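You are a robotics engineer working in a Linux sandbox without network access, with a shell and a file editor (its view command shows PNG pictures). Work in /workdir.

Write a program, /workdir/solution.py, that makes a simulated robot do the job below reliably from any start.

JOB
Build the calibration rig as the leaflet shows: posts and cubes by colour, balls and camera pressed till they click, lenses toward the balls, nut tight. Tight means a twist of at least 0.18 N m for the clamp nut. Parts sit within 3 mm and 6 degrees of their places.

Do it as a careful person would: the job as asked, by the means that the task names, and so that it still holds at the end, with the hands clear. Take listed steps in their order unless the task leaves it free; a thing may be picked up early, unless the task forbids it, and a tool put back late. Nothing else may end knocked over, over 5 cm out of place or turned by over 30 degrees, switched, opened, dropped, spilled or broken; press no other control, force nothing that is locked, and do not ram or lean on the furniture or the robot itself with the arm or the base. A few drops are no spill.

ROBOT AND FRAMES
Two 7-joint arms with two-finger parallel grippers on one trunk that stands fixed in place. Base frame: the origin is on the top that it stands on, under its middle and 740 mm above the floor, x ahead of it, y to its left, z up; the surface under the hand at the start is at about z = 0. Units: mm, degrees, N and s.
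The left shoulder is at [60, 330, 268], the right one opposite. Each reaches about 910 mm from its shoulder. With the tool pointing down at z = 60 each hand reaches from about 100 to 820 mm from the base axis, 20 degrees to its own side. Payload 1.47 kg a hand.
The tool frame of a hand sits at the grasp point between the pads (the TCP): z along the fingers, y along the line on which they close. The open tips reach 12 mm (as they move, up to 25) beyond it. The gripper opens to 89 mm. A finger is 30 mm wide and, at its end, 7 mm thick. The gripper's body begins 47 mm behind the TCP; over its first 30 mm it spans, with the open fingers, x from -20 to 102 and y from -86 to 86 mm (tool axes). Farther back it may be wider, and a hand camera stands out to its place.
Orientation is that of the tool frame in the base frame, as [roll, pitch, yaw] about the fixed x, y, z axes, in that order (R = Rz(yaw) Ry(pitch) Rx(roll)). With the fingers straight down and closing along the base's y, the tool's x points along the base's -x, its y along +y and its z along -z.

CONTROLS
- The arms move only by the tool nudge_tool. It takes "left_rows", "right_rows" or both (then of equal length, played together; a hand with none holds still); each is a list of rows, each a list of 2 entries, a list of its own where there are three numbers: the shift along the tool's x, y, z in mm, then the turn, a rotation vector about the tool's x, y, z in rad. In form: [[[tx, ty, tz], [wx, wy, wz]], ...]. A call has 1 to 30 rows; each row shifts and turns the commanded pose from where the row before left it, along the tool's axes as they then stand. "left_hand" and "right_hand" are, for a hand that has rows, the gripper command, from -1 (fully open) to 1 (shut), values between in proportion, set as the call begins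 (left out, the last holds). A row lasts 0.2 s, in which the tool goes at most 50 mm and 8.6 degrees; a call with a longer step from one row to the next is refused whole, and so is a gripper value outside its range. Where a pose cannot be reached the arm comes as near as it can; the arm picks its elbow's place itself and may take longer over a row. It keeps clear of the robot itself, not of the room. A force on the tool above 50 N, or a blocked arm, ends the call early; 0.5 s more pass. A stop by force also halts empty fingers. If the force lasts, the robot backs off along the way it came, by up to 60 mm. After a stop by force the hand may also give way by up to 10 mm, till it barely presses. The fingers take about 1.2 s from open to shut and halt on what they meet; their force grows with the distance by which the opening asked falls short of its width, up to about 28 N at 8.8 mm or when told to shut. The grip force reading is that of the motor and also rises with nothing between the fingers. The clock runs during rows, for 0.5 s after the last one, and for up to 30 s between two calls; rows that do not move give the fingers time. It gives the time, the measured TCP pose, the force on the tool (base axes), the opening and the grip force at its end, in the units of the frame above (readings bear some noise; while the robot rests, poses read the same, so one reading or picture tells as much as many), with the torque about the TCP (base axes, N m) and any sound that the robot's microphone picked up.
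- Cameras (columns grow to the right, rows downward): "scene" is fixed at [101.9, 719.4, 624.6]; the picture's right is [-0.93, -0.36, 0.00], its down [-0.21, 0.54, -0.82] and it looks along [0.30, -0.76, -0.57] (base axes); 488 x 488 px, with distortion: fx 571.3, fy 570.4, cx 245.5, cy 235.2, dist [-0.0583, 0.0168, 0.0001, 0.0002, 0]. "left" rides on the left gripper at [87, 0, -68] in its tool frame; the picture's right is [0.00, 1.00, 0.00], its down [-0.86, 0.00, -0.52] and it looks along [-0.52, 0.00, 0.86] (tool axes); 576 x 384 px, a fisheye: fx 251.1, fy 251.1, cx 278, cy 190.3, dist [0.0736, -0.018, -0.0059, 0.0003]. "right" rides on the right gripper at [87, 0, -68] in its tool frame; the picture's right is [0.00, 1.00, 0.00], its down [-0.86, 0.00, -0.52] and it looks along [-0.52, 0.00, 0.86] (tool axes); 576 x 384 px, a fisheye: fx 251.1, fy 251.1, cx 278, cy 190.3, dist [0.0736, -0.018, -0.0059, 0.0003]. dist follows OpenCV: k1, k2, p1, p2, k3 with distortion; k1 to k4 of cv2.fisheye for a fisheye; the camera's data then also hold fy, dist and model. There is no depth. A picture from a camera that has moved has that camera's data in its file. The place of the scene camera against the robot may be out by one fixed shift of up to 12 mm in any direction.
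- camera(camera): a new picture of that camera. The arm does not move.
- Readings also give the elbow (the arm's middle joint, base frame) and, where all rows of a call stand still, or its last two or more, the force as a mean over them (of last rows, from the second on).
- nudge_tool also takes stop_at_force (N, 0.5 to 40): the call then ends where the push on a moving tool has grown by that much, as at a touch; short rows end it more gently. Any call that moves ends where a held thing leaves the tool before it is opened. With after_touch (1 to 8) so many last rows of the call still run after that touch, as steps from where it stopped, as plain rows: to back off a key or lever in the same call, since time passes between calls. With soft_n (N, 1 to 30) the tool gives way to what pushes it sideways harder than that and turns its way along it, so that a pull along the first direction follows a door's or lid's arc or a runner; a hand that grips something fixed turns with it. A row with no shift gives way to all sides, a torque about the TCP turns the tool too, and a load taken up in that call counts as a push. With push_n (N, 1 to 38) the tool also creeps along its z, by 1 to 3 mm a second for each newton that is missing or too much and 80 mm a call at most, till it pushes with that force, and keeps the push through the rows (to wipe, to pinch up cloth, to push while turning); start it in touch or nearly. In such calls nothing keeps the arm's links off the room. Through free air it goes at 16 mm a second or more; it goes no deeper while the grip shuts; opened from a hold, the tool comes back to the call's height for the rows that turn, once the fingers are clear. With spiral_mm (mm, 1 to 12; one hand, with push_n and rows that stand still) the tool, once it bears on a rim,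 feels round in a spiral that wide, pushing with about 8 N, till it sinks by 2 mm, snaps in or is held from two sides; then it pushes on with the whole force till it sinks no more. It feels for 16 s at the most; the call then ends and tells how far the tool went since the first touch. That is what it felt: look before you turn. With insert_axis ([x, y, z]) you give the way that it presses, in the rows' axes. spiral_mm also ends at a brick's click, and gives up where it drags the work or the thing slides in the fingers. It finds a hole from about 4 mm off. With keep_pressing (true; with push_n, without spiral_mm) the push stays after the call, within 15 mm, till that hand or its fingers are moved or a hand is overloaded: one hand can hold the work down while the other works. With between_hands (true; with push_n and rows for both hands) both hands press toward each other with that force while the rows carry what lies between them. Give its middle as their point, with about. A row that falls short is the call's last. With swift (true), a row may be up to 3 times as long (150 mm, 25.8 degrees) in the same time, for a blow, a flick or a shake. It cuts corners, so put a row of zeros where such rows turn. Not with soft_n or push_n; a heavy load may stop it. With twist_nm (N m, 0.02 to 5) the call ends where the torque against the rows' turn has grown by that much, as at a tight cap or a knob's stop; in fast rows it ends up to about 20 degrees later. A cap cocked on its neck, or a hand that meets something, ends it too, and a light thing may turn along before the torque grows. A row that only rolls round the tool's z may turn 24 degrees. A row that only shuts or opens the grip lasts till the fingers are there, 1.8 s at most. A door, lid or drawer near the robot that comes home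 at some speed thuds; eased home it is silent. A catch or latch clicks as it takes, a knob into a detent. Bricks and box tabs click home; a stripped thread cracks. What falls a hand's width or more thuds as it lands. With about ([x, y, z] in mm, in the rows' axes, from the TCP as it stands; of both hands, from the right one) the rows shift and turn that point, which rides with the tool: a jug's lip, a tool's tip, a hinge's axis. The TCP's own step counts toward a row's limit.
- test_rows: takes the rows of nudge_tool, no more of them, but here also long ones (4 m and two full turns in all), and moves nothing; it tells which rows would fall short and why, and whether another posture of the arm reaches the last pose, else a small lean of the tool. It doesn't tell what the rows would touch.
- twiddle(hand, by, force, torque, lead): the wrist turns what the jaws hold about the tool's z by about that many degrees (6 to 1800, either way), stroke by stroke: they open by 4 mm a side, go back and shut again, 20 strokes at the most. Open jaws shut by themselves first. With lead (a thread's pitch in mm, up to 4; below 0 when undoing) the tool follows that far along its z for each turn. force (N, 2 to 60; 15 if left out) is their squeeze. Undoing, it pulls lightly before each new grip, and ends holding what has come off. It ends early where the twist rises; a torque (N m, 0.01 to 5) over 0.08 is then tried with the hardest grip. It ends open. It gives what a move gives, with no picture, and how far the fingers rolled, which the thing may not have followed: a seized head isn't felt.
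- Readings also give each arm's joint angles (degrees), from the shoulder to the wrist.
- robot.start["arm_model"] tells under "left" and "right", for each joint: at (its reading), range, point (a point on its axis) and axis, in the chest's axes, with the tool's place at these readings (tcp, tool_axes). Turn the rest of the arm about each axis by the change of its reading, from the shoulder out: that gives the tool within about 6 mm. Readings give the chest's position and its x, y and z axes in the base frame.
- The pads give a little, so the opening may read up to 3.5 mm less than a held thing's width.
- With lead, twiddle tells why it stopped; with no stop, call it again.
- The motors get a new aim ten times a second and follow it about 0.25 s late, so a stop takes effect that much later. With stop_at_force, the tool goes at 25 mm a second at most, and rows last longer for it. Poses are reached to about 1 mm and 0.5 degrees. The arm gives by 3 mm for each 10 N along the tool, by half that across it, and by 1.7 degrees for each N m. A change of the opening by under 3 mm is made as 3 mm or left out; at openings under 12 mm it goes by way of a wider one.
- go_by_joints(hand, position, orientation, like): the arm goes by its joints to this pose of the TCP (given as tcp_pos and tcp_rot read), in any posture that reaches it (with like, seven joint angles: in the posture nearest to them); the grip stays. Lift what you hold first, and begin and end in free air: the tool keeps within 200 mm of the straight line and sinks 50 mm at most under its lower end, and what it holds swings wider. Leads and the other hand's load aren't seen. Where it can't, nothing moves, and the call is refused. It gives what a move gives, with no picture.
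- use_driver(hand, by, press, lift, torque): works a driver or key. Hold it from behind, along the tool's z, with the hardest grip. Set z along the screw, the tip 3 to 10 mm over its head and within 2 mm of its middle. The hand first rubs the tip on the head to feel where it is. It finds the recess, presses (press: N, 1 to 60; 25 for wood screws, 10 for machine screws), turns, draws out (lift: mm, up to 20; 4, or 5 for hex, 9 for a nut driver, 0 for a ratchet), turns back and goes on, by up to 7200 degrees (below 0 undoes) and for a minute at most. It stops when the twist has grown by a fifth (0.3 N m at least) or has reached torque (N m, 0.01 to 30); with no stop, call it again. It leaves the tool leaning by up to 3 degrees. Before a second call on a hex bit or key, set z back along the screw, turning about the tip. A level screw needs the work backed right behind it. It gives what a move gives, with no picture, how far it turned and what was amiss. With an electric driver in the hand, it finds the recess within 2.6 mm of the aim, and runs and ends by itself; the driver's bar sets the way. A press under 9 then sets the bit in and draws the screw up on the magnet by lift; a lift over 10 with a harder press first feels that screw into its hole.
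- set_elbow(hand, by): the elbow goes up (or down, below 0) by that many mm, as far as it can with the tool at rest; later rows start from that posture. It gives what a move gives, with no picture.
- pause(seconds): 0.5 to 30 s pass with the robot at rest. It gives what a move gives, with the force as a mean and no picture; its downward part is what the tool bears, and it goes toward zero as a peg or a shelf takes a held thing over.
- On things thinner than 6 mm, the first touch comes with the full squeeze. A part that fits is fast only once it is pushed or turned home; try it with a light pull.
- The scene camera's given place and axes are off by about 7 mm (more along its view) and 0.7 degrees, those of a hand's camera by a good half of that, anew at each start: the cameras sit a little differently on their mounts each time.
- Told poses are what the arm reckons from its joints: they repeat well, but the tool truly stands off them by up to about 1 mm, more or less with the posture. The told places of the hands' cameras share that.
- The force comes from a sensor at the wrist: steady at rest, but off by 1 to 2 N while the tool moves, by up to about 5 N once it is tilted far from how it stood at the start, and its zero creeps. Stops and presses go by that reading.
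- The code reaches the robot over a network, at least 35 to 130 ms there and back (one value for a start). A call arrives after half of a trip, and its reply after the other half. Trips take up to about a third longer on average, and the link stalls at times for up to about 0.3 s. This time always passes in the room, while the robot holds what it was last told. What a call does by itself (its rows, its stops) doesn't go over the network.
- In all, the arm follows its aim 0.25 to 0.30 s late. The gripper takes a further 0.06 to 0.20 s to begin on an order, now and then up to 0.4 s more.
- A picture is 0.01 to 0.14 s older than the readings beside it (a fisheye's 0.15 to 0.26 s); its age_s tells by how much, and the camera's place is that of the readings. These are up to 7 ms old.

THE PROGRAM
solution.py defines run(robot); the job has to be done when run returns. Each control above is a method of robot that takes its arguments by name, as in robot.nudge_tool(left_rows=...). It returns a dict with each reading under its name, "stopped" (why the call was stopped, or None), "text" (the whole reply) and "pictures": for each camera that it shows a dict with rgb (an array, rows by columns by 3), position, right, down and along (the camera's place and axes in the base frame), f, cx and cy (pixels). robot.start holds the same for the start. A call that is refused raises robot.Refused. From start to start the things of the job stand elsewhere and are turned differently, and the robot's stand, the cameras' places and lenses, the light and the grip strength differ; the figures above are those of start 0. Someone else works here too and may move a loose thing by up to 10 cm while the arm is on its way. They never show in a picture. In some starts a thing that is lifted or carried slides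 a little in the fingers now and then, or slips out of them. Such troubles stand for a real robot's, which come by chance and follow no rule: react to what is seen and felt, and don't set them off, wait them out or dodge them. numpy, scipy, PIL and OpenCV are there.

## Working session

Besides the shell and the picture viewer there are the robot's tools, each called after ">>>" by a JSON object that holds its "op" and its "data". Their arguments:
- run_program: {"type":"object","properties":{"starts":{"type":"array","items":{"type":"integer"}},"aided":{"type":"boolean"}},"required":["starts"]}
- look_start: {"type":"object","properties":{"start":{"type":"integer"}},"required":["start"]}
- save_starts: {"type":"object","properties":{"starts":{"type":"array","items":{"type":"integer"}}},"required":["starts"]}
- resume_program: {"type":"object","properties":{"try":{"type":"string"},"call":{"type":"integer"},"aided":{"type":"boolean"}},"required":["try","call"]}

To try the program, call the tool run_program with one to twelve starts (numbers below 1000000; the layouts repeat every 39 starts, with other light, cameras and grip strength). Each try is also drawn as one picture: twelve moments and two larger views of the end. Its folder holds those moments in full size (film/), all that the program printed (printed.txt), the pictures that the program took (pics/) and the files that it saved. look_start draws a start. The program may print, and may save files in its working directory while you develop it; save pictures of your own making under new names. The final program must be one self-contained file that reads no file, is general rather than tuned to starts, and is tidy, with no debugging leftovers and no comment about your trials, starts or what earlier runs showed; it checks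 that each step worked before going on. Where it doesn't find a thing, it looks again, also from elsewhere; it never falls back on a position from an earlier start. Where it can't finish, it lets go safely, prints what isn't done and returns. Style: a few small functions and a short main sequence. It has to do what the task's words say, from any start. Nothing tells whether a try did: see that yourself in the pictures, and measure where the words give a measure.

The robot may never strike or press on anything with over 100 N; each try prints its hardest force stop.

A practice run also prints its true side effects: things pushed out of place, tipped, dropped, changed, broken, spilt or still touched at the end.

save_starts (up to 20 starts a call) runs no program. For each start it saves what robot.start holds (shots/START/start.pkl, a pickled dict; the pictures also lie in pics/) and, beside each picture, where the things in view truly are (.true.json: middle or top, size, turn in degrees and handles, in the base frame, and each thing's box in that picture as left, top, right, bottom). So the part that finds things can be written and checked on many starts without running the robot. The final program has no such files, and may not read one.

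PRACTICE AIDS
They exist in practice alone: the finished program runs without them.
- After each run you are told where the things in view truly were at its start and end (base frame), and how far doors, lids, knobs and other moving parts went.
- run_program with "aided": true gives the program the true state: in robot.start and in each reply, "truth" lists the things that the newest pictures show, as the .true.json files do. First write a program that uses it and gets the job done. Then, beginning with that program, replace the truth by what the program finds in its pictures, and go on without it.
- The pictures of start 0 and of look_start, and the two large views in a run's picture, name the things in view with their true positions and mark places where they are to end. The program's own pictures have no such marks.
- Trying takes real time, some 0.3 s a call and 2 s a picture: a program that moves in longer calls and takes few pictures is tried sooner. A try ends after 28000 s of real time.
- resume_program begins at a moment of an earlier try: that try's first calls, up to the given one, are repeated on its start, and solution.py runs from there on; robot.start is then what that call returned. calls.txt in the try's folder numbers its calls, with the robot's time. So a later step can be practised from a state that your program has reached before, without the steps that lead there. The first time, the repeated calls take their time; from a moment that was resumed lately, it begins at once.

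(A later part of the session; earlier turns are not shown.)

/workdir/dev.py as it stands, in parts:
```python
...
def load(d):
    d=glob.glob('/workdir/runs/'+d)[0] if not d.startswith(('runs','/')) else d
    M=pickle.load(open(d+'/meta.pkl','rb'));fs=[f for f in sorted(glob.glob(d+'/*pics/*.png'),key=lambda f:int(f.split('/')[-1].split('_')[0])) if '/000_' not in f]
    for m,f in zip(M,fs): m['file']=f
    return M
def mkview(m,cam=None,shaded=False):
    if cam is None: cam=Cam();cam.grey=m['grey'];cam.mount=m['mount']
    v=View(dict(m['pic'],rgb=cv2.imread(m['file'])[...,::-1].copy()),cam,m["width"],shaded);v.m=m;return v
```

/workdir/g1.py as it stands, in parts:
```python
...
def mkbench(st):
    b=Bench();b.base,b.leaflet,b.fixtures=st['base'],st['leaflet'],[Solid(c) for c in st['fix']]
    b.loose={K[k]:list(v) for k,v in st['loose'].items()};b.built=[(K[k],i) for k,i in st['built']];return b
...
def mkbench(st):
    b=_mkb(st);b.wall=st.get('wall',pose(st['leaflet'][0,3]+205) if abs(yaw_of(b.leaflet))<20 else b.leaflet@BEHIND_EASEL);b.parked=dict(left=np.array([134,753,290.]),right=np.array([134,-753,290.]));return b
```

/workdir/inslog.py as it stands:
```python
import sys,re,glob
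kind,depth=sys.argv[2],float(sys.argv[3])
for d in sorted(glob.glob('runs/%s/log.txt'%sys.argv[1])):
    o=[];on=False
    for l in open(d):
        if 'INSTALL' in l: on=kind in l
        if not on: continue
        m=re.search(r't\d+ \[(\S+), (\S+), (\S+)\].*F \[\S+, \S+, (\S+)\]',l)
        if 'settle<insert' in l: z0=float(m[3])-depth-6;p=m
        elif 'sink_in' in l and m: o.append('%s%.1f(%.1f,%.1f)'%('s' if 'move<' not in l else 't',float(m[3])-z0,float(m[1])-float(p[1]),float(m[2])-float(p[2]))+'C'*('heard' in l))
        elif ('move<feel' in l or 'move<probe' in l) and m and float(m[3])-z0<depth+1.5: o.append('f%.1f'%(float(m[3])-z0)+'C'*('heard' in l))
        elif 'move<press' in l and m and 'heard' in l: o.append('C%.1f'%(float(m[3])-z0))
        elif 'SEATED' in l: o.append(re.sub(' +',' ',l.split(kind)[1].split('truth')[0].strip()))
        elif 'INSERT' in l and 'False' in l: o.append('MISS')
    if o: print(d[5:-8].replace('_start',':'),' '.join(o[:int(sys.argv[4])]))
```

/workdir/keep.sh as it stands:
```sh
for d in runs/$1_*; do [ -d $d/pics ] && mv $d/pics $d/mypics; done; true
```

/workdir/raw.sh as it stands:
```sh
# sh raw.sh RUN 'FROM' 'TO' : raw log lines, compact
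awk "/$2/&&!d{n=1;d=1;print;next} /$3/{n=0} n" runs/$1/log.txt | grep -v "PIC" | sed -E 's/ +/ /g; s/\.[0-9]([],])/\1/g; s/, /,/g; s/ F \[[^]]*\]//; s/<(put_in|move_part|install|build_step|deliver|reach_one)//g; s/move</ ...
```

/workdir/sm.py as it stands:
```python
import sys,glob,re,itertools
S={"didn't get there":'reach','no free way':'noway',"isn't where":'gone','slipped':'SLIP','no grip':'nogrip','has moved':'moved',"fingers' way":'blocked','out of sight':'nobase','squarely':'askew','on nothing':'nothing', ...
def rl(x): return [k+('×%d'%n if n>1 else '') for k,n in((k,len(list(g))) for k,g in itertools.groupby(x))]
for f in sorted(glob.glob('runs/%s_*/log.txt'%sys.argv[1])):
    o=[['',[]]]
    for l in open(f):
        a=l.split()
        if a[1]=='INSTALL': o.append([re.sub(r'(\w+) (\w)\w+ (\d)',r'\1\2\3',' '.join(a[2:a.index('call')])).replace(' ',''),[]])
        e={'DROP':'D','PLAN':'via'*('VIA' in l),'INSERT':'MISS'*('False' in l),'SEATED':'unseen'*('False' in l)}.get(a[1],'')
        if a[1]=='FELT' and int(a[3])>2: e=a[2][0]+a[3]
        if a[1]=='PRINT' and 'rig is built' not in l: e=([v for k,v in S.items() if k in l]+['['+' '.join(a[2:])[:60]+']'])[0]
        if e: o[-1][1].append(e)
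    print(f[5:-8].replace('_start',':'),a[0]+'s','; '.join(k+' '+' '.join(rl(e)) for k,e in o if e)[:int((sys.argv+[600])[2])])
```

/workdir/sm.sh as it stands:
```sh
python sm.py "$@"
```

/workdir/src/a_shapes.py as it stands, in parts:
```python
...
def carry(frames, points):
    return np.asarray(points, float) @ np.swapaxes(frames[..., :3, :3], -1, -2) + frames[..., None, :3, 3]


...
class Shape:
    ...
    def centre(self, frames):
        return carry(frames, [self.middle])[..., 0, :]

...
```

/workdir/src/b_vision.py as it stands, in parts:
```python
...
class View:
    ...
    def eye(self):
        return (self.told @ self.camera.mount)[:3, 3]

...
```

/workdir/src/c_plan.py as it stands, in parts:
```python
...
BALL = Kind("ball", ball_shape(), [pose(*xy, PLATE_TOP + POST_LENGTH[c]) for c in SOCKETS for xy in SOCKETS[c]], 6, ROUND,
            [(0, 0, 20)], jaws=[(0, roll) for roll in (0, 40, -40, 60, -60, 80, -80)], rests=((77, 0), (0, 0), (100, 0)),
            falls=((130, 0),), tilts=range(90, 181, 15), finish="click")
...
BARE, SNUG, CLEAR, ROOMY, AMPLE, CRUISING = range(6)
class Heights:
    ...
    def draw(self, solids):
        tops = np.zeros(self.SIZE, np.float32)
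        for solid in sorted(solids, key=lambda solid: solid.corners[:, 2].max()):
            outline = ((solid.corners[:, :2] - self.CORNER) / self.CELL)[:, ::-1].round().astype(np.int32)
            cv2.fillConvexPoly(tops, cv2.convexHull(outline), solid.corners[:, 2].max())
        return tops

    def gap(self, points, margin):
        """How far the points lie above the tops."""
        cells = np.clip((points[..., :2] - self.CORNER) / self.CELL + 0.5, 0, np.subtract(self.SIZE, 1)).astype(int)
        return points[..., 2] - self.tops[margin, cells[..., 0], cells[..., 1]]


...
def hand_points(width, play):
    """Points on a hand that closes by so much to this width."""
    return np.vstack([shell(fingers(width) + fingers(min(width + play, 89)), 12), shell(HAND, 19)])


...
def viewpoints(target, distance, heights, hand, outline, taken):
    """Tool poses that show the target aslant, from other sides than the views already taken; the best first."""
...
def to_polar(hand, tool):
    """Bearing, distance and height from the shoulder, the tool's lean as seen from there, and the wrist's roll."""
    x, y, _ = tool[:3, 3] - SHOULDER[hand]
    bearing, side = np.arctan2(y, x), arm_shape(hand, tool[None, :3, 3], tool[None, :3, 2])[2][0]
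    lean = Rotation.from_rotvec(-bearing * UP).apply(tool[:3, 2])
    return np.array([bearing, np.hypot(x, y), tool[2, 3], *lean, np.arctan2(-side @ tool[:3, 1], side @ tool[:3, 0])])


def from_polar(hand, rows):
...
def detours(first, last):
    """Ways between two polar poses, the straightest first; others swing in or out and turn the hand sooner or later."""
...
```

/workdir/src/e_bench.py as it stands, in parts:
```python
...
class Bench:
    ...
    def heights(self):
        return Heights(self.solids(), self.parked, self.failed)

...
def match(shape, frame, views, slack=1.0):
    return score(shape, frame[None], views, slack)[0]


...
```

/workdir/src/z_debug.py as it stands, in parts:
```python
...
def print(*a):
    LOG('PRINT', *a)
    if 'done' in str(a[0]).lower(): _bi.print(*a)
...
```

>>> {"op": "run_program", "data": {"starts": [61,24,12,13,14,47,49,18,19,20,21,23], "aided": true}}

```text
start 61: the program ran to its end; ended at 2595 s after 1398 calls; force stops 0; side effects: none; picture: runs/032_start61/film.png
truly, at the start (base frame, mm): rig base middle [271.0, -123.0, 17.0], turned -4.0 degrees; red post middle [342.0, -392.0, 29.0], turned -90.0 degrees; yellow post middle [342.0, -288.0, 39.0], turned -90.0 degrees; blue post middle [398.0, -340.0, 49.0], turned -90.0 degrees; red post middle [342.0, -340.0, 29.0], turned -90.0 degrees; blue post middle [398.0, -392.0, 49.0], turned -90.0 degrees; yellow post middle [398.0, -288.0, 39.0], turned -90.0 degrees; green tag cube middle [330.0, 5.0, 17.0], turned -96.0 degrees; orange tag cube middle [129.0, 184.0, 17.0], turned -28.0 degrees; camera mast middle [410.0, 120.0, 66.0], turned -90.0 degrees; camera bracket middle [387.0, 200.0, 9.0], turned 133.0 degrees; marker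 ball middle [37.0, -198.0, 11.0], turned 92.0 degrees; marker ball middle [222.0, -340.0, 19.0], turned -90.0 degrees; marker ball middle [14.0, -254.0, 11.0], turned 77.0 degrees; marker ball middle [278.0, -288.0, 19.0], turned -90.0 degrees; marker ball middle [278.0, -340.0, 19.0], turned -90.0 degrees
truly, at the end (base frame, mm): rig base middle [271.0, -123.0, 17.0], turned -4.0 degrees; yellow post middle [251.0, -63.0, 48.0], turned -125.0 degrees; blue post middle [381.0, -171.0, 58.0], turned -6.0 degrees; red post middle [242.0, -179.0, 38.0], turned -21.0 degrees; blue post middle [321.0, -68.0, 58.0], turned -98.0 degrees; green tag cube middle [178.0, -172.0, 29.0], turned -94.0 degrees; orange tag cube middle [186.0, -60.0, 29.0], turned -5.0 degrees; camera mast middle [165.0, -115.0, 75.0], turned -4.0 degrees; camera bracket middle [188.0, -117.0, 123.0], turned -5.0 degrees; marker ball middle [312.0, -183.0, 93.0], turned 43.0 degrees; marker ball middle [381.0, -171.0, 113.0], turned -85.0 degrees; marker ball middle [251.0, -63.0, 93.0], turned -81.0 degrees; marker ball middle [242.0, -179.0, 73.0], turned -44.0 degrees; marker ball middle [387.0, -91.0, 73.0], turned -16.0 degrees; clamp nut middle [167.0, -115.0, 137.0], turned 69.0 degrees; stereo camera middle [209.0, -118.0, 142.0], turned -4.0 degrees
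Done: the rig is built.

start 24: the program ran to its end; ended at 1890 s after 1024 calls; force stops 0; side effects: none; picture: runs/032_start24/film.png
truly, at the start (base frame, mm): rig base middle [277.0, -141.0, 17.0], turned 0.0 degrees; red post middle [392.0, -442.0, 29.0], turned -90.0 degrees; yellow post middle [392.0, -338.0, 39.0], turned -90.0 degrees; blue post middle [448.0, -390.0, 49.0], turned -90.0 degrees; red post middle [392.0, -390.0, 29.0], turned -90.0 degrees; blue post middle [448.0, -442.0, 49.0], turned -90.0 degrees; yellow post middle [448.0, -338.0, 39.0], turned -90.0 degrees; green tag cube middle [160.0, 25.0, 17.0], turned -53.0 degrees; orange tag cube middle [236.0, 130.0, 17.0], turned -66.0 degrees; camera mast middle [460.0, 70.0, 66.0], turned -90.0 degrees; camera bracket middle [445.0, 223.0, 9.0], turned 71.0 degrees; marker ball middle [334.0, -268.0, 11.0], turned -23.0 degrees; marker ball middle [152.0, -274.0, 11.0], turned 84.0 degrees; marker ball middle [116.0, -466.0, 11.0], turned -64.0 degrees; marker ball middle [328.0, -338.0, 19.0], turned -90.0 degrees; marker ball middle [328.0, -390.0, 19.0], turned -90.0 degrees
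truly, at the end (base frame, mm): rig base middle [277.0, -141.0, 17.0], turned 0.0 degrees; red post middle [390.0, -100.0, 38.0], turned -168.0 degrees; yellow post middle [252.0, -84.0, 48.0], turned -142.0 degrees; blue post middle [322.0, -83.0, 58.0], turned -49.0 degrees; red post middle [253.0, -199.0, 38.0], turned -129.0 degrees; blue post middle [390.0, -180.0, 58.0], turned -47.0 degrees; yellow post middle [323.0, -199.0, 48.0], turned -174.0 degrees; green tag cube middle [188.0, -198.0, 29.0], turned -89.0 degrees; orange tag cube middle [187.0, -86.0, 29.0], turned 0.0 degrees; camera mast middle [170.0, -142.0, 75.0], turned -90.0 degrees; camera bracket middle [193.0, -142.0, 123.0], turned 0.0 degrees; marker ball middle [390.0, -100.0, 73.0], turned 36.0 degrees; marker ball middle [253.0, -199.0, 73.0], turned -148.0 degrees; marker ball middle [252.0, -84.0, 93.0], turned -150.0 degrees; marker ball middle [323.0, -199.0, 93.0], turned -166.0 degrees; marker ball middle [390.0, -180.0, 113.0], turned -156.0 degrees
Done: the rig is built.

start 12: the program ran to its end; ended at 2013 s after 1103 calls; force stops 0; side effects: none; picture: runs/032_start12/film.png
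truly, at the start (base frame, mm): rig base middle [325.0, 20.0, 17.0], turned -90.0 degrees; red post middle [342.0, -292.0, 29.0], turned -90.0 degrees; yellow post middle [342.0, -188.0, 39.0], turned -90.0 degrees; blue post middle [398.0, -240.0, 49.0], turned -90.0 degrees; red post middle [342.0, -240.0, 29.0], turned -90.0 degrees; blue post middle [398.0, -292.0, 49.0], turned -90.0 degrees; yellow post middle [398.0, -188.0, 39.0], turned -90.0 degrees; green tag cube middle [163.0, 127.0, 17.0], turned 37.0 degrees; orange tag cube middle [254.0, 259.0, 17.0], turned 1.0 degrees; camera mast middle [410.0, 220.0, 66.0], turned -90.0 degrees; camera bracket middle [353.0, 317.0, 9.0], turned 19.0 degrees; marker ball middle [189.0, -110.0, 11.0], turned -173.0 degrees; marker ball middle [89.0, -101.0, 11.0], turned 39.0 degrees; marker ball middle [107.0, -245.0, 11.0], turned 139.0 degrees; marker ball middle [165.0, -24.0, 11.0], turned -137.0 degrees; marker ball middle [278.0, -240.0, 19.0], turned -90.0 degrees
truly, at the end (base frame, mm): rig base middle [325.0, 20.0, 17.0], turned -90.0 degrees; red post middle [267.0, 45.0, 38.0], turned 27.0 degrees; yellow post middle [267.0, -25.0, 48.0], turned -121.0 degrees; blue post middle [285.0, -93.0, 58.0], turned -77.0 degrees; red post middle [365.0, -93.0, 38.0], turned -104.0 degrees; blue post middle [383.0, -25.0, 58.0], turned -8.0 degrees; yellow post middle [383.0, 45.0, 48.0], turned -139.0 degrees; green tag cube middle [269.0, 110.0, 29.0], turned 0.0 degrees; orange tag cube middle [380.0, 110.0, 29.0], turned 0.0 degrees; camera mast middle [325.0, 127.0, 75.0], turned -90.0 degrees; camera bracket middle [325.0, 104.0, 123.0], turned -90.0 degrees; marker ball middle [267.0, -25.0,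 93.0], turned 89.0 degrees; marker ball middle [383.0, -25.0, 113.0], turned -58.0 degrees; marker ball middle [285.0, -93.0, 113.0], turned -164.0 degrees; marker ball middle [365.0, -93.0, 73.0], turned -165.0 degrees; marker ball middle [383.0, 45.0, 93.0], turned 25.0 degrees
Done: the rig is built.

start 13: the program ran to its end; ended at 2319 s after 1252 calls; force stops 0; side effects: none; picture: runs/032_start13/film.png
truly, at the start (base frame, mm): rig base middle [332.0, 50.0, 17.0], turned -154.0 degrees; red post middle [392.0, -242.0, 29.0], turned -90.0 degrees; yellow post middle [392.0, -138.0, 39.0], turned -90.0 degrees; blue post middle [448.0, -190.0, 49.0], turned -90.0 degrees; red post middle [392.0, -190.0, 29.0], turned -90.0 degrees; blue post middle [448.0, -242.0, 49.0], turned -90.0 degrees; yellow post middle [448.0, -138.0, 39.0], turned -90.0 degrees; green tag cube middle [239.0, 273.0, 17.0], turned 179.0 degrees; orange tag cube middle [395.0, 312.0, 17.0], turned -174.0 degrees; camera mast middle [460.0, 270.0, 66.0], turned -90.0 degrees; camera bracket middle [558.0, 388.0, 9.0], turned -68.0 degrees; marker ball middle [156.0, -203.0, 11.0], turned 78.0 degrees; marker ball middle [136.0, -88.0, 11.0], turned 14.0 degrees; marker ball middle [162.0, -284.0, 11.0], turned 46.0 degrees; marker ball middle [328.0, -138.0, 19.0], turned -90.0 degrees; marker ball middle [328.0, -190.0, 19.0], turned -90.0 degrees
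truly, at the end (base frame, mm): rig base middle [332.0, 50.0, 17.0], turned -154.0 degrees; red post middle [329.0, 112.0, 38.0], turned 25.0 degrees; yellow post middle [266.0, 82.0, 48.0], turned -167.0 degrees; blue post middle [317.0, -22.0, 58.0], turned -53.0 degrees; red post middle [248.0, -36.0, 38.0], turned -99.0 degrees; blue post middle [213.0, 36.0, 58.0], turned 68.0 degrees; yellow post middle [379.0, 8.0, 48.0], turned 167.0 degrees; green tag cube middle [388.0, 139.0, 29.0], turned 26.0 degrees; orange tag cube middle [437.0, 38.0, 29.0], turned 116.0 degrees; camera mast middle [428.0, 96.0, 75.0], turned -154.0 degrees; camera bracket middle [407.0, 86.0, 123.0], turned -154.0 degrees; marker ball middle [317.0, -22.0, 113.0], turned -168.0 degrees; marker ball middle [248.0, -36.0, 73.0], turned -154.0 degrees; marker ball middle [266.0, 82.0, 93.0], turned 93.0 degrees; marker ball middle [379.0, 8.0, 93.0], turned -126.0 degrees; marker ball middle [213.0, 36.0, 113.0], turned -145.0 degrees
Done: the rig is built.

start 14: the program ran to its end; ended at 2235 s after 1217 calls; force stops 0; side effects: none; picture: runs/032_start14/film.png
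truly, at the start (base frame, mm): rig base middle [283.0, 115.0, 17.0], turned 5.0 degrees; red post middle [292.0, -242.0, 29.0], turned -90.0 degrees; yellow post middle [292.0, -138.0, 39.0], turned -90.0 degrees; blue post middle [348.0, -190.0, 49.0], turned -90.0 degrees; red post middle [292.0, -190.0, 29.0], turned -90.0 degrees; blue post middle [348.0, -242.0, 49.0], turned -90.0 degrees; yellow post middle [348.0, -138.0, 39.0], turned -90.0 degrees; green tag cube middle [36.0, 152.0, 17.0], turned 54.0 degrees; orange tag cube middle [275.0, 410.0, 17.0], turned -96.0 degrees; camera mast middle [360.0, 270.0, 66.0], turned -90.0 degrees; camera bracket middle [112.0, 447.0, 9.0], turned -71.0 degrees; marker ball middle [105.0, 47.0, 11.0], turned -108.0 degrees; marker ball middle [67.0, -225.0, 11.0], turned -75.0 degrees; marker ball middle [232.0, -312.0, 11.0], turned -17.0 degrees; marker ball middle [228.0, -138.0, 19.0], turned -90.0 degrees; marker ball middle [228.0, -190.0, 19.0], turned -90.0 degrees
truly, at the end (base frame, mm): rig base middle [283.0, 115.0, 17.0], turned 5.0 degrees; red post middle [263.0, 55.0, 38.0], turned -126.0 degrees; yellow post middle [253.0, 171.0, 48.0], turned -53.0 degrees; blue post middle [399.0, 85.0, 58.0], turned -167.0 degrees; red post middle [392.0, 165.0, 38.0], turned -84.0 degrees; blue post middle [322.0, 177.0, 58.0], turned -51.0 degrees; yellow post middle [333.0, 62.0, 48.0], turned 16.0 degrees; green tag cube middle [198.0, 51.0, 29.0], turned 5.0 degrees; orange tag cube middle [189.0, 162.0, 29.0], turned -85.0 degrees; camera mast middle [177.0, 105.0, 75.0], turned -175.0 degrees; camera bracket middle [199.0, 108.0, 123.0], turned 5.0 degrees; marker ball middle [392.0, 165.0, 73.0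], turned -25.0 degrees; marker ball middle [399.0, 85.0, 113.0], turned 165.0 degrees; marker ball middle [322.0, 177.0, 113.0], turned 154.0 degrees; marker ball middle [253.0, 171.0, 93.0], turned 15.0 degrees; marker ball middle [333.0, 62.0, 93.0], turned -174.0 degrees
Done: the rig is built.

start 47: the program ran to its end; ended at 1916 s after 1045 calls; force stops 0; side effects: none; picture: runs/032_start47/film.png
truly, at the start (base frame, mm): rig base middle [358.0, 227.0, 17.0], turned -97.0 degrees; red post middle [342.0, -92.0, 29.0], turned -90.0 degrees; yellow post middle [342.0, 12.0, 39.0], turned -90.0 degrees; blue post middle [398.0, -40.0, 49.0], turned -90.0 degrees; red post middle [342.0, -40.0, 29.0], turned -90.0 degrees; blue post middle [398.0, -92.0, 49.0], turned -90.0 degrees; yellow post middle [398.0, 12.0, 39.0], turned -90.0 degrees; green tag cube middle [189.0, 356.0, 17.0], turned -42.0 degrees; orange tag cube middle [120.0, 582.0, 17.0], turned -28.0 degrees; camera mast middle [410.0, 420.0, 66.0], turned -90.0 degrees; camera bracket middle [340.0, 556.0, 9.0], turned -124.0 degrees; marker ball middle [132.0, 190.0, 11.0], turned -102.0 degrees; marker ball middle [4.0, 97.0, 11.0], turned -67.0 degrees; marker ball middle [118.0, -153.0, 11.0], turned 107.0 degrees; marker ball middle [223.0, 154.0, 11.0], turned -139.0 degrees; marker ball middle [278.0, -40.0, 19.0], turned -90.0 degrees
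truly, at the end (base frame, mm): rig base middle [358.0, 227.0, 17.0], turned -97.0 degrees; red post middle [304.0, 259.0, 38.0], turned -51.0 degrees; yellow post middle [294.0, 190.0, 48.0], turned -179.0 degrees; red post middle [384.0, 110.0, 38.0], turned -154.0 degrees; blue post middle [304.0, 120.0, 58.0], turned 166.0 degrees; yellow post middle [419.0, 245.0, 48.0], turned 50.0 degrees; green tag cube middle [314.0, 323.0, 29.0], turned 172.0 degrees; orange tag cube middle [424.0, 309.0, 29.0], turned 173.0 degrees; camera mast middle [371.0, 333.0, 75.0], turned -97.0 degrees; camera bracket middle [369.0, 311.0, 123.0], turned -97.0 degrees; marker ball middle [419.0, 245.0, 93.0], turned 128.0 degrees; marker ball middle [304.0, 120.0, 113.0], turned 115.0 degrees; marker ball middle [410.0, 175.0, 113.0], turned -172.0 degrees; marker ball middle [304.0, 259.0, 73.0], turned 159.0 degrees; marker ball middle [294.0, 190.0, 93.0], turned -167.0 degrees; marker ball middle [384.0, 110.0, 73.0], turned -157.0 degrees
Done: the rig is built.

start 49: the program ran to its end; ended at 1672 s after 931 calls; force stops 0; side effects: none; picture: runs/032_start49/film.png
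truly, at the start (base frame, mm): rig base middle [387.0, 132.0, 17.0], turned -88.0 degrees; red post middle [392.0, -192.0, 29.0], turned -90.0 degrees; yellow post middle [392.0, -88.0, 39.0], turned -90.0 degrees; blue post middle [448.0, -140.0, 49.0], turned -90.0 degrees; red post middle [392.0, -140.0, 29.0], turned -90.0 degrees; blue post middle [448.0, -192.0, 49.0], turned -90.0 degrees; yellow post middle [448.0, -88.0, 39.0], turned -90.0 degrees; green tag cube middle [240.0, 96.0, 17.0], turned -167.0 degrees; orange tag cube middle [169.0, 244.0, 17.0], turned 119.0 degrees; camera mast middle [460.0, 320.0, 66.0], turned -90.0 degrees; camera bracket middle [383.0, 434.0, 9.0], turned 65.0 degrees; marker ball middle [143.0, -71.0, 11.0], turned -121.0 degrees; marker ball middle [230.0, -53.0, 11.0], turned -69.0 degrees; marker ball middle [162.0, -185.0, 11.0], turned -7.0 degrees; marker ball middle [254.0, -1.0, 11.0], turned -144.0 degrees; marker ball middle [328.0, -140.0, 19.0], turned -90.0 degrees
truly, at the end (base frame, mm): rig base middle [387.0, 132.0, 17.0], turned -88.0 degrees; red post middle [431.0, 20.0, 38.0], turned -17.0 degrees; yellow post middle [444.0, 159.0, 48.0], turned 2.0 degrees; blue post middle [351.0, 17.0, 58.0], turned 16.0 degrees; red post middle [328.0, 155.0, 38.0], turned -53.0 degrees; blue post middle [447.0, 89.0, 58.0], turned -2.0 degrees; yellow post middle [330.0, 85.0, 48.0], turned 13.0 degrees; green tag cube middle [327.0, 219.0, 29.0], turned 2.0 degrees; orange tag cube middle [439.0, 224.0, 29.0], turned -178.0 degrees; camera mast middle [383.0, 238.0, 75.0], turned -88.0 degrees; camera bracket middle [384.0, 216.0, 123.0], turned -88.0 degrees; marker ball middle [330.0, 85.0, 93.0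], turned 119.0 degrees; marker ball middle [444.0, 159.0, 93.0], turned -44.0 degrees; marker ball middle [447.0, 89.0, 113.0], turned -149.0 degrees; marker ball middle [431.0, 20.0, 73.0], turned -163.0 degrees; marker ball middle [328.0, 155.0, 73.0], turned -105.0 degrees
Done: the rig is built.

start 18: the program ran to its end; ended at 1445 s after 817 calls; force stops 0; side effects: none; picture: runs/032_start18/film.png
truly, at the start (base frame, mm): rig base middle [461.0, 38.0, 17.0], turned -85.0 degrees; red post middle [392.0, -242.0, 29.0], turned -90.0 degrees; yellow post middle [392.0, -138.0, 39.0], turned -90.0 degrees; blue post middle [448.0, -190.0, 49.0], turned -90.0 degrees; red post middle [392.0, -190.0, 29.0], turned -90.0 degrees; blue post middle [448.0, -242.0, 49.0], turned -90.0 degrees; yellow post middle [448.0, -138.0, 39.0], turned -90.0 degrees; green tag cube middle [304.0, 131.0, 17.0], turned -59.0 degrees; orange tag cube middle [152.0, 246.0, 17.0], turned 93.0 degrees; camera mast middle [460.0, 270.0, 66.0], turned -90.0 degrees; camera bracket middle [332.0, 341.0, 9.0], turned 9.0 degrees; marker ball middle [185.0, -160.0, 11.0], turned 104.0 degrees; marker ball middle [272.0, -190.0, 19.0], turned -90.0 degrees; marker ball middle [167.0, -244.0, 11.0], turned 74.0 degrees; marker ball middle [328.0, -138.0, 19.0], turned -90.0 degrees; marker ball middle [328.0, -190.0, 19.0], turned -90.0 degrees
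truly, at the end (base frame, mm): rig base middle [459.0, 37.0, 17.0], turned -84.0 degrees; red post middle [511.0, -71.0, 38.0], turned -12.0 degrees; yellow post middle [514.0, 68.0, 48.0], turned -69.0 degrees; blue post middle [522.0, -2.0, 58.0], turned 20.0 degrees; red post middle [399.0, 56.0, 38.0], turned -23.0 degrees; blue post middle [432.0, -79.0, 58.0], turned 18.0 degrees; yellow post middle [406.0, -13.0, 48.0], turned 21.0 degrees; green tag cube middle [394.0, 121.0, 29.0], turned 97.0 degrees; orange tag cube middle [505.0, 132.0, 29.0], turned 96.0 degrees; camera mast middle [447.0, 143.0, 75.0], turned -174.0 degrees; camera bracket middle [449.0, 121.0, 123.0], turned -84.0 degrees; marker ball middle [511.0, -71.0, 73.0], turned -158.0 degrees; marker ball middle [406.0, -13.0, 93.0], turned -87.0 degrees; marker ball middle [514.0, 68.0, 93.0], turned -174.0 degrees; marker ball middle [432.0, -79.0, 113.0], turned -118.0 degrees; marker ball middle [522.0, -2.0, 113.0], turned -63.0 degrees
Done: the rig is built.

start 19: the program ran to its end; ended at 1702 s after 927 calls; force stops 0; side effects: none; picture: runs/032_start19/film.png
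truly, at the start (base frame, mm): rig base middle [247.0, 95.0, 17.0], turned 27.0 degrees; red post middle [342.0, -192.0, 29.0], turned -90.0 degrees; yellow post middle [342.0, -88.0, 39.0], turned -90.0 degrees; blue post middle [398.0, -140.0, 49.0], turned -90.0 degrees; red post middle [342.0, -140.0, 29.0], turned -90.0 degrees; blue post middle [398.0, -192.0, 49.0], turned -90.0 degrees; yellow post middle [398.0, -88.0, 39.0], turned -90.0 degrees; green tag cube middle [259.0, 319.0, 17.0], turned -74.0 degrees; orange tag cube middle [186.0, 278.0, 17.0], turned 71.0 degrees; camera mast middle [410.0, 320.0, 66.0], turned -90.0 degrees; camera bracket middle [385.0, 423.0, 9.0], turned 4.0 degrees; marker ball middle [139.0, -82.0, 11.0], turned 169.0 degrees; marker ball middle [87.0, -119.0, 11.0], turned -9.0 degrees; marker ball middle [149.0, -201.0, 11.0], turned 96.0 degrees; marker ball middle [278.0, -88.0, 19.0], turned -90.0 degrees; marker ball middle [278.0, -140.0, 19.0], turned -90.0 degrees
truly, at the end (base frame, mm): rig base middle [246.0, 96.0, 17.0], turned 26.0 degrees; red post middle [330.0, 181.0, 38.0], turned -4.0 degrees; yellow post middle [198.0, 137.0, 48.0], turned -51.0 degrees; blue post middle [261.0, 168.0, 58.0], turned -36.0 degrees; red post middle [249.0, 33.0, 38.0], turned -159.0 degrees; blue post middle [365.0, 110.0, 58.0], turned -140.0 degrees; yellow post middle [312.0, 64.0, 48.0], turned -78.0 degrees; green tag cube middle [190.0, 6.0, 29.0], turned -155.0 degrees; orange tag cube middle [141.0, 106.0, 29.0], turned 116.0 degrees; camera mast middle [151.0, 49.0, 75.0], turned -154.0 degrees; camera bracket middle [171.0, 59.0, 123.0], turned 26.0 degrees; marker ball middle [312.0, 64.0, 93.0],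 turned -154.0 degrees; marker ball middle [198.0, 137.0, 93.0], turned -139.0 degrees; marker ball middle [330.0, 181.0, 73.0], turned -154.0 degrees; marker ball middle [249.0, 33.0, 73.0], turned -81.0 degrees; marker ball middle [261.0, 168.0, 113.0], turned -115.0 degrees
Done: the rig is built.

start 20: the program ran to its end; ended at 1735 s after 923 calls; force stops 0; side effects: none; picture: runs/032_start20/film.png
truly, at the start (base frame, mm): rig base middle [339.0, 62.0, 17.0], turned -89.0 degrees; red post middle [392.0, -242.0, 29.0], turned -90.0 degrees; yellow post middle [392.0, -138.0, 39.0], turned -90.0 degrees; blue post middle [448.0, -190.0, 49.0], turned -90.0 degrees; red post middle [392.0, -190.0, 29.0], turned -90.0 degrees; blue post middle [448.0, -242.0, 49.0], turned -90.0 degrees; yellow post middle [448.0, -138.0, 39.0], turned -90.0 degrees; green tag cube middle [205.0, 220.0, 17.0], turned -71.0 degrees; orange tag cube middle [272.0, 372.0, 17.0], turned 58.0 degrees; camera mast middle [460.0, 270.0, 66.0], turned -90.0 degrees; camera bracket middle [486.0, 23.0, 9.0], turned -105.0 degrees; marker ball middle [106.0, -44.0, 11.0], turned 80.0 degrees; marker ball middle [141.0, -170.0, 11.0], turned 98.0 degrees; marker ball middle [155.0, -257.0, 11.0], turned 124.0 degrees; marker ball middle [452.0, -85.0, 11.0], turned 151.0 degrees; marker ball middle [353.0, -193.0, 12.0], turned 74.0 degrees
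truly, at the end (base frame, mm): rig base middle [339.0, 62.0, 17.0], turned -89.0 degrees; red post middle [280.0, 87.0, 38.0], turned 36.0 degrees; yellow post middle [396.0, 89.0, 48.0], turned -101.0 degrees; blue post middle [301.0, -52.0, 58.0], turned -46.0 degrees; red post middle [381.0, -50.0, 38.0], turned -33.0 degrees; blue post middle [397.0, 18.0, 58.0], turned 21.0 degrees; yellow post middle [282.0, 16.0, 48.0], turned 11.0 degrees; green tag cube middle [280.0, 151.0, 29.0], turned -89.0 degrees; orange tag cube middle [392.0, 153.0, 29.0], turned 91.0 degrees; camera mast middle [336.0, 169.0, 75.0], turned -179.0 degrees; camera bracket middle [337.0, 146.0, 123.0], turned -89.0 degrees; marker ball middle [381.0, -50.0, 73.0], turned -164.0 degrees; marker ball middle [396.0, 89.0, 93.0], turned -164.0 degrees; marker ball middle [397.0, 18.0, 113.0], turned 76.0 degrees; marker ball middle [282.0, 16.0, 93.0], turned 167.0 degrees; marker ball middle [301.0, -52.0, 113.0], turned -149.0 degrees
Done: the rig is built.

start 21: the program ran to its end; ended at 1735 s after 964 calls; force stops 0; side effects: none; picture: runs/032_start21/film.png
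truly, at the start (base frame, mm): rig base middle [375.0, 20.0, 17.0], turned -90.0 degrees; red post middle [392.0, -292.0, 29.0], turned -90.0 degrees; yellow post middle [392.0, -188.0, 39.0], turned -90.0 degrees; blue post middle [448.0, -240.0, 49.0], turned -90.0 degrees; red post middle [392.0, -240.0, 29.0], turned -90.0 degrees; blue post middle [448.0, -292.0, 49.0], turned -90.0 degrees; yellow post middle [448.0, -188.0, 39.0], turned -90.0 degrees; green tag cube middle [240.0, 57.0, 17.0], turned -150.0 degrees; orange tag cube middle [263.0, 217.0, 17.0], turned 75.0 degrees; camera mast middle [460.0, 220.0, 66.0], turned -90.0 degrees; camera bracket middle [538.0, 215.0, 9.0], turned 104.0 degrees; marker ball middle [239.0, -80.0, 11.0], turned 47.0 degrees; marker ball middle [138.0, -169.0, 11.0], turned -21.0 degrees; marker ball middle [272.0, -292.0, 19.0], turned -90.0 degrees; marker ball middle [351.0, -154.0, 11.0], turned -47.0 degrees; marker ball middle [328.0, -240.0, 19.0], turned -90.0 degrees
truly, at the end (base frame, mm): rig base middle [375.0, 20.0, 17.0], turned -90.0 degrees; red post middle [415.0, -93.0, 38.0], turned -11.0 degrees; yellow post middle [433.0, 45.0, 48.0], turned -122.0 degrees; blue post middle [433.0, -25.0, 58.0], turned -56.0 degrees; red post middle [317.0, 45.0, 38.0], turned 53.0 degrees; blue post middle [335.0, -93.0, 58.0], turned -82.0 degrees; yellow post middle [317.0, -25.0, 48.0], turned -122.0 degrees; green tag cube middle [319.0, 110.0, 29.0], turned -90.0 degrees; orange tag cube middle [431.0, 111.0, 29.0], turned 90.0 degrees; camera mast middle [375.0, 127.0, 75.0], turned -90.0 degrees; camera bracket middle [375.0, 104.0, 123.0], turned -90.0 degrees; marker ball middle [415.0, -93.0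, 73.0], turned -114.0 degrees; marker ball middle [433.0, -25.0, 113.0], turned 76.0 degrees; marker ball middle [433.0, 45.0, 93.0], turned 3.0 degrees; marker ball middle [317.0, 45.0, 73.0], turned 106.0 degrees; marker ball middle [335.0, -93.0, 113.0], turned -168.0 degrees
Done: the rig is built.

start 23: the program ran to its end; ended at 2310 s after 1328 calls; force stops 0; side effects: none; picture: runs/032_start23/film.png
truly, at the start (base frame, mm): rig base middle [187.0, -29.0, 17.0], turned -91.0 degrees; red post middle [392.0, -342.0, 29.0], turned -90.0 degrees; yellow post middle [392.0, -238.0, 39.0], turned -90.0 degrees; blue post middle [448.0, -290.0, 49.0], turned -90.0 degrees; red post middle [392.0, -290.0, 29.0], turned -90.0 degrees; blue post middle [448.0, -342.0, 49.0], turned -90.0 degrees; yellow post middle [448.0, -238.0, 39.0], turned -90.0 degrees; green tag cube middle [348.0, 169.0, 17.0], turned 158.0 degrees; orange tag cube middle [216.0, 233.0, 17.0], turned 111.0 degrees; camera mast middle [460.0, 170.0, 66.0], turned -90.0 degrees; camera bracket middle [388.0, -44.0, 9.0], turned 135.0 degrees; marker ball middle [333.0, -131.0, 11.0], turned -144.0 degrees; marker ball middle [58.0, -164.0, 11.0], turned -106.0 degrees; marker ball middle [174.0, -431.0, 11.0], turned -97.0 degrees; marker ball middle [328.0, -238.0, 19.0], turned -90.0 degrees; marker ball middle [328.0, -290.0, 19.0], turned -90.0 degrees
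truly, at the end (base frame, mm): rig base middle [187.0, -29.0, 17.0], turned -91.0 degrees; red post middle [129.0, -4.0, 38.0], turned -164.0 degrees; yellow post middle [245.0, -5.0, 48.0], turned 34.0 degrees; blue post middle [244.0, -75.0, 58.0], turned -42.0 degrees; red post middle [226.0, -142.0, 38.0], turned -66.0 degrees; blue post middle [146.0, -142.0, 58.0], turned -86.0 degrees; yellow post middle [129.0, -73.0, 48.0], turned -36.0 degrees; green tag cube middle [132.0, 62.0, 29.0], turned 90.0 degrees; orange tag cube middle [243.0, 61.0, 29.0], turned -180.0 degrees; camera mast middle [188.0, 79.0, 75.0], turned 0.0 degrees; camera bracket middle [388.0, -44.0, 9.0], turned 135.0 degrees; marker ball middle [226.0, -142.0, 73.0], turned -104.0 degrees; marker ball middle [3.0, -84.0, 11.0], turned -122.0 degrees; marker ball middle [129.0, -4.0, 73.0], turned -135.0 degrees; marker ball middle [245.0, -5.0, 93.0], turned -34.0 degrees; marker ball middle [244.0, -75.0, 113.0], turned -43.0 degrees
Not done (a part didn't go in): ball, bracket, nut, camera
```

```bash
cd /workdir; sh keep.sh 032; sh sm.sh 032 | cut -c1-420; python inslog.py '032*' camera 4 12 | tr '\n' ';'
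```

```text
032:12 2492s greenc0 moved gone; ball4 via; nut0 via; camera0 gone
032:13 2742s bluep1 SLIP via; ball0 via; ball1 [ball: the hand fell short of its pose] via SLIP; ball3 via p4
032:14 2730s ball0 via; ball1 via SLIP via; ball4 via; ball5 via; nut0 p3
032:18 1914s 
032:19 2256s ball2 via; ball3 via
032:20 2233s ball1 via
032:21 2164s ball4 via
032:23 2793s ball1 SLIP gone via; ball3 SLIP via; ball5 gone noway×4; ball5 noway×5; ball5 noway×5 [Not done (a part didn't go in): ball, bracket, nut, camera]
032:24 2380s mast0 SLIP; ball0 p15
032:47 2399s ball1 via; ball2 via; ball5 via
032:49 2200s ball0 p10; ball4 via
032:61 3217s ball3 SLIP via p5; ball4 via; ball5 [ball: it was pushed out of a tight spot]×4 via; nut0 p4; camera0 p3
032:12 f0.2 C-1.5;032:13 f1.3 C-0.1;032:14 f1.9 C-2.2;032:18 f0.1 C-5.2;032:19 f0.1 C-1.5;032:20 f0.9 C-0.6;032:21 f1.4 C-0.5;032:24 f1.0 C-0.6;032:47 f1.0 C-0.6;032:49 f2.3 C0.2;032:61 f2.5 f2.4 f-0.2 C-2.0;
```

```bash
cd /workdir && sed -n '/INSTALL ball 5/,$p' runs/032_start23/log.txt | sed 's/  */ /g' | grep -v 'raise_elbow' | grep -nE 'PRINT|FIND|SEEN|PLAN|PIC' | cut -c1-190 | head -40; tail -12 runs/032_start23/log.txt | cut -c1-250
```

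```text
6:2386 #1142 PIC 159 scan<leads<look_for
10:2391 #1147 PIC 160 scan<leads<look_for
14:2395 #1152 PIC 161 scan<leads<look_for
18:2400 #1157 PIC 162 scan<leads<look_for
22:2405 #1163 PIC 163 scan<leads<look_for
29:2416 #1173 PIC 164 scan<leads<look_for
33:2421 #1178 PIC 165 scan<leads<look_for
37:2427 #1184 PIC 166 scan<leads<look_for
41:2432 #1189 PIC 167 scan<leads<look_for
45:2439 #1195 PIC 168 scan<leads<look_for
46:2456 FIND ball 44562 ['[ 4 -85 9] 0.39', '[328 89 18] 0.25', '[187 -27 11] 0.20', '[134 60 60] 0.20', '[ 534 -153 13] 0.26', '[185 -87 9] 0.18', '[554 245 12] 0.26', '[175 -51 13] 0.16', 
57:2485 #1210 PIC 169 look_at<inspect<look_for
61:2495 #1216 PIC 170 look_at<inspect<look_for
66:2505 #1223 PIC 171 look_at<inspect<look_for
69:2508 #1227 PIC 172 look_at<inspect<look_for
70:2511 SEEN ball [-12.1 -86.7 8. ] [-172.3 -75.6 0. ] 0.43 truth-est [ 0.5 0.1 -2. ] yaw -122.0 tilt 76
73:2530 #1231 PIC 173 look_at<inspect<move_part
79:2541 #1238 PIC 174 look_at<inspect<move_part
82:2545 #1242 PIC 175 look_at<inspect<move_part
85:2549 #1246 PIC 176 look_at<inspect<move_part
86:2551 PRINT ball: it isn't where it was seen
89:2556 #1250 PIC 177 look_at<leads<look_for
92:2562 #1254 PIC 178 look_at<leads<look_for
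97:2573 #1261 PIC 179 look_at<leads<look_for
98:2585 FIND ball 5659 ['[199 -40 15] 0.28', '[179 -34 25] 0.26', '[ 8 -83 13] 0.22', '[186 -82 11] 0.18', '[178 65 47] 0.18', '[126 90 15] 0.14']
103:2600 #1267 PIC 180 look_at<inspect<look_for
107:2606 #1272 PIC 181 look_at<inspect<look_for
112:2613 #1278 PIC 182 look_at<inspect<look_for
116:2618 #1283 PIC 183 look_at<inspect<look_for
119:2626 #1287 PIC 184 look_at<inspect<look_for
124:2633 #1293 PIC 185 look_at<inspect<look_for
129:2643 #1300 PIC 186 look_at<inspect<look_for
133:2648 #1305 PIC 187 look_at<inspect<look_for
137:2658 #1311 PIC 188 look_at<inspect<look_for
140:2662 #1315 PIC 189 look_at<inspect<look_for
144:2670 #1321 PIC 190 look_at<inspect<look_for
149:2679 #1327 PIC 191 look_at<inspect<look_for
150:2682 SEEN ball [-12. -86.7 7.8] [-173.1 -75.1 0. ] 0.31 truth-est [ 0.4 0.4 -1.9] yaw -122.0 tilt 76
151:2688 PRINT ball: the arm has no free way
152:2694 PRINT ball: the arm has no free way
2720 PRINT ball: the arm has no free way
2727 PRINT ball: the arm has no free way
2733 PRINT ball: the arm has no free way
2740 PRINT ball: the arm has no free way
2740 INSTALL ball 5 call 1327 MB 366 cpu 439
2747 PRINT ball: the arm has no free way
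2754 PRINT ball: the arm has no free way
2761 PRINT ball: the arm has no free way
2768 PRINT ball: the arm has no free way
2775 PRINT ball: the arm has no free way
2775 PRINT Not done (a part didn't go in): ball, bracket, nut, camera
2793   #1328 move<rise_to r t2310 [-105.4, -115.2, 260.6] [179.9, 16.1, -165.1] F [-0.5, -0.1, 0.2] w 40.0 J [151, -35, -9, 141, -18, 84, -48]  
```

```bash
cd /workdir && sed -n '/INSTALL ball 5/,/INSTALL bracket/p' runs/032_start61/log.txt | sed 's/  */ /g' | grep -E 'PRINT|SEEN|PLAN|move<shove' | cut -c1-210 | sed 's/<move_part.*build_step//'| head -40
```

```text
1831 SEEN ball [ -1.8 -250.1 7.7] [164.6 -77.3 -0. ] 0.41 truth-est [ 1.6 1.3 -1.1] yaw 77.0 tilt 77
1849 PLAN SHOVE (np.float64(24.25090045970129), 'right') ['[ -38. -229.5 72.4] [120. 35. 180.]', '[ -23.6 -254.4 31.5] [120. 35. 180.]', '[ 6.7 -236.9 31.5] [120. 35. 180.]']
1869 #857 move<shove<move_part<install r t1436 [6.9, -237.3, 31.4] [179.6, 34.9, 119.7] F [0.3, -0.3, 0.4] w 0.0 J [128, -13, -9, 171, -3, 57, 2] 
1869 #858 move<shove<move_part<install r t1437 [-0.8, -224.4, 52.4] [179.6, 34.8, 119.8] F [0.2, -0.2, 0.3] w 0.0 J [128, -16, -8, 168, -3, 63, 2] 
1869 PRINT ball: it was pushed out of a tight spot
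1945 SEEN ball [ 22.2 -238.3 7.1] [126.8 -74.9 0. ] 0.55 truth-est [ 0.8 -1.1 -1.3] yaw 40.0 tilt 77
2001 SEEN ball [ 22.1 -238.5 7.8] [126.6 -77.6 0. ] 0.49 truth-est [ 0.9 -0.8 -1. ] yaw 40.0 tilt 77
2014 PLAN SHOVE (np.float64(57.327064710077565), 'right') ['[ -34.9 -220.6 68.1] [-165. 25. -145.]', '[ -10.8 -243.9 31. ] [-165. 25. -145.]', '[ 56.8 -225.7 31. ] [-165. 25. -145.]']
2035 #920 move<shove<move_part<install r t1572 [9.7, -236.2, 31.5] [-145.3, 25.2, -164.9] F [0.3, -0.6, 0.5] w 0.0 J [122, -5, 7, 166, -6, 61, -54] STOP stopped in row 3 (right hand): the force on the tool chan
2036 #921 move<shove<move_part<install r t1573 [-1.5, -225.9, 50.1] [-145.5, 24.8, -165.0] F [0.4, -0.4, 0.5] w 0.0 J [122, -8, 8, 163, -4, 66, -55] 
2036 PRINT ball: it was pushed out of a tight spot
2099 SEEN ball [ 30.8 -236.1 7.7] [129.2 -76.7 0. ] 0.44 truth-est [ 0.8 -0.6 -1.3] yaw 31.0 tilt 76
2145 SEEN ball [ 31.1 -236. 7.7] [128.4 -76.9 0. ] 0.43 truth-est [ 0.6 -0.6 -1.2] yaw 31.0 tilt 76
2158 PLAN SHOVE (np.float64(34.986906052006205), 'right') ['[ 83.1 -210.7 72.6] [ 75. 35. -180.]', '[ 75.7 -238.4 31.6] [ 75. 35. -180.]', '[ 41.9 -229.3 31.6] [ 75. 35. -180.]']
2173 #982 move<shove<move_part<install r t1702 [63.2, -234.3, 31.3] [-179.8, 34.4, 75.0] F [0.6, -0.6, 0.4] w 0.0 J [91, -17, -12, 174, 0, 57, 6] STOP stopped in row 3 (right hand): the force on the tool change
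2174 #983 move<shove<move_part<install r t1703 [66.6, -220.5, 52.4] [-179.8, 34.3, 75.1] F [0.6, -0.4, 0.2] w 0.0 J [90, -20, -12, 171, 0, 63, 6] 
2174 PRINT ball: it was pushed out of a tight spot
2236 SEEN ball [ 25.3 -235.6 7.6] [129.8 -77. 0. ] 0.51 truth-est [ 1.2 -1.3 -1.1] yaw 33.0 tilt 76
2285 SEEN ball [ 25.2 -235.7 7.6] [129.9 -76.9 0. ] 0.49 truth-est [ 1.2 -1.2 -1.1] yaw 33.0 tilt 76
2299 PLAN SHOVE (np.float64(41.38789146911319), 'right') ['[ 77.6 -210. 72.4] [ 75. 35. -180.]', '[ 70.2 -237.7 31.5] [ 75. 35. -180.]', '[ 36.4 -228.6 31.5] [ 75. 35. -180.]']
2316 #1047 move<shove<move_part<install r t1833 [53.9, -232.6, 32.7] [-179.7, 34.8, 75.1] F [0.5, -0.5, 0.4] w 0.0 J [88, -16, -5, 173, 4, 57, 5] STOP stopped in row 3 (right hand): the force on the tool change
2317 #1048 move<shove<move_part<install r t1834 [58.3, -219.4, 52.7] [-179.7, 34.7, 75.1] F [0.7, -0.6, 0.2] w 0.0 J [87, -19, -5, 170, 3, 63, 5] 
2317 PRINT ball: it was pushed out of a tight spot
2387 SEEN ball [ 17.9 -233.3 7.8] [130.2 -77.5 0. ] 0.51 truth-est [ 0.5 -0.5 -1.1] yaw 34.0 tilt 76
2438 SEEN ball [ 17.2 -233.6 7.7] [132.5 -76.6 0. ] 0.48 truth-est [ 0.8 -0.7 -1.3] yaw 34.0 tilt 76
2451 PLAN ball right VIA [314.5 75. 7.5] [130. 70.2 -48.3] cost 124.6 w 30.2 tilts 30 30 hold [ 0. 3. 20.7]
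2576 SEEN ball [317.7 67.2 7.9] [-18.3 -76.6 0. ] 0.55 truth-est [-0.8 -1. -1.5] yaw -119.0 tilt 76
2625 SEEN ball [318.5 67.1 7.4] [-18.1 -76.5 0. ] 0.53 truth-est [-1.6 -0.9 -1.1] yaw -119.0 tilt 76
2626 PLAN ball right seated cost 4.7 w 24.1 tilts 26 50 hold [-8. -0. 17.9]
```

```bash
cd /workdir && sh raw.sh 032_start23 'PIC 190' 'no free way' | cut -c1-200 | head -12; cat > q8.py <<'E'
from k1 import *
d='runs/032_start23';E=pickle.load(open(d+'/ev.pkl','rb'));M=load(d)
e=[e for e in E if e['what']=='seen'][-1];b=mkbench(e['state']);H=b.heights();T=M[-1]['tool'];pts=hand_points(40,0)
print(T.round(2),to_polar('right',T).round(2),[H.gap(carry(T,pts),m).min().round() for m in range(6)])
V=viewpoints(BALL.shape.centre(e['frame']),160,H,'right',pts,[]);print(len(V),[v[:3,3].astype(int).tolist() for v in V])
for g in V[:3]:
    for rows in list(detours(to_polar('right',T),to_polar('right',g)))[:3]:
        tools=from_polar('right',rows);lift=-H.gap(carry(tools,pts),CRUISING)
        tools[:, 2, 3] += maximum_filter1d((lift * (lift < 380 - tools[:, 2:3, 3])).max(1).clip(0), 3)
        print(H.gap(carry(tools,pts),CLEAR).min(1).astype(int))
ims=[]
for i in (169,170,171,172,173,174,175,176):
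    v=mkview(M[i]);ims.append(draw(v,[],1.5,(BALL.shape.centre(e['frame']),70)));print(i,v.eye().astype(int),'%.2f'%match(BALL.shape,e['frame'],[v]))
cv2.imwrite('tmp/a.png',np.vstack([np.hstack(ims[i:i+4]) for i in (0,4)]))
E
OMP_NUM_THREADS=1 python q8.py
```

```text
2672 #1322 travel<look_at r t2269 [-27,-104,118] [-179,-20,29] w 40.0 J [108,-40,22,170,-8,49,100] 
2674 #1323 travel<look_at r t2273 [-86,-138,155] [164,-3,99] w 40.0 J [130,-38,10,162,-10,63,43] 
2676 #1324 travel<look_at r t2276 [-89,-134,190] [168,10,149] w 40.0 J [141,-38,-2,155,-15,72,-4] 
2678 #1325 travel<look_at r t2278 [-106,-114,225] [-180,16,-165] w 40.0 J [150,-33,-9,146,-18,77,-47] 
2682 SEEN ball [-12. -86.7 7] [-173.1 -75.1 0. ] 0.31 truth-est [ 0.4 0.4 -1] yaw -122.0 tilt 76
[[  -0.93   -0.26    0.27 -105.9 ]
 [  -0.25    0.97    0.07 -114.4 ]
 [  -0.28   -0.     -0.96  224.9 ]
 [   0.      0.      0.      1.  ]] [  2.23 272.04 224.9   -0.11  -0.26  -0.96  -0.9 ] [np.float64(198.0), np.float64(197.0), np.float64(196.0), np.float64(186.0), np.float64(-410.0), np.float64(138.0)]
23 [[63, -51, 164], [70, -67, 164], [72, -84, 164], [-49, -117, 164], [48, -84, 118], [-106, -114, 225], [109, -25, 225], [121, -53, 225], [-28, -104, 118], [125, -84, 225], [-95, -143, 225], [-3, -102, 176], [121, -114, 225], [22, -99, 176], [1, -104, 176], [43, -84, 174], [-24, -102, 174], [-40, -111, 249], [60, -98, 249], [-31, -123, 249], [36, -84, 254], [-18, -98, 254], [90, 0, 225]]
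[ 195  190 -342 -180 -187 -181 -180 -181 -186 -207 -300 -413   20]
[ 195  191 -179 -187 -209 -249 -248 -253 -259 -262 -268 -411   20]
[ 195  194  269 -183 -182 -180 -187 -183 -186 -215 -304 -411   20]
[ 195  190 -341 -230 -181 -181 -174 -174 -186 -197 -389   38   63]
[ 195  191 -338 -188 -189 -211 -218 -210 -216 -254 -259 -260   28   63]
[ 195  194  295 -130 -170 -169 -176 -185 -188 -248 -408   39   63]
[ 195  191  186  143 -346 -232 -229 -227 -227 -228 -205 -244 -377   94   88   90]
[ 195  191 -337 -235 -190 -191 -183 -185 -184 -233 -259 -317 -403   69   90]
[ 195  193  192  188 -334 -222 -224 -228 -235 -188 -369 -372 -376   88   90]
169 [161 -44 203] 0.22
170 [ 14 -80 207] 0.63
171 [-203 -139  264] 0.36
172 [-136 -165  203] 0.46
173 [-134 -164  207] 0.47
174 [ 213 -140  266] 0.31
175 [148  -3 206] 0.02
176 [148  -3 207] 0.07
```

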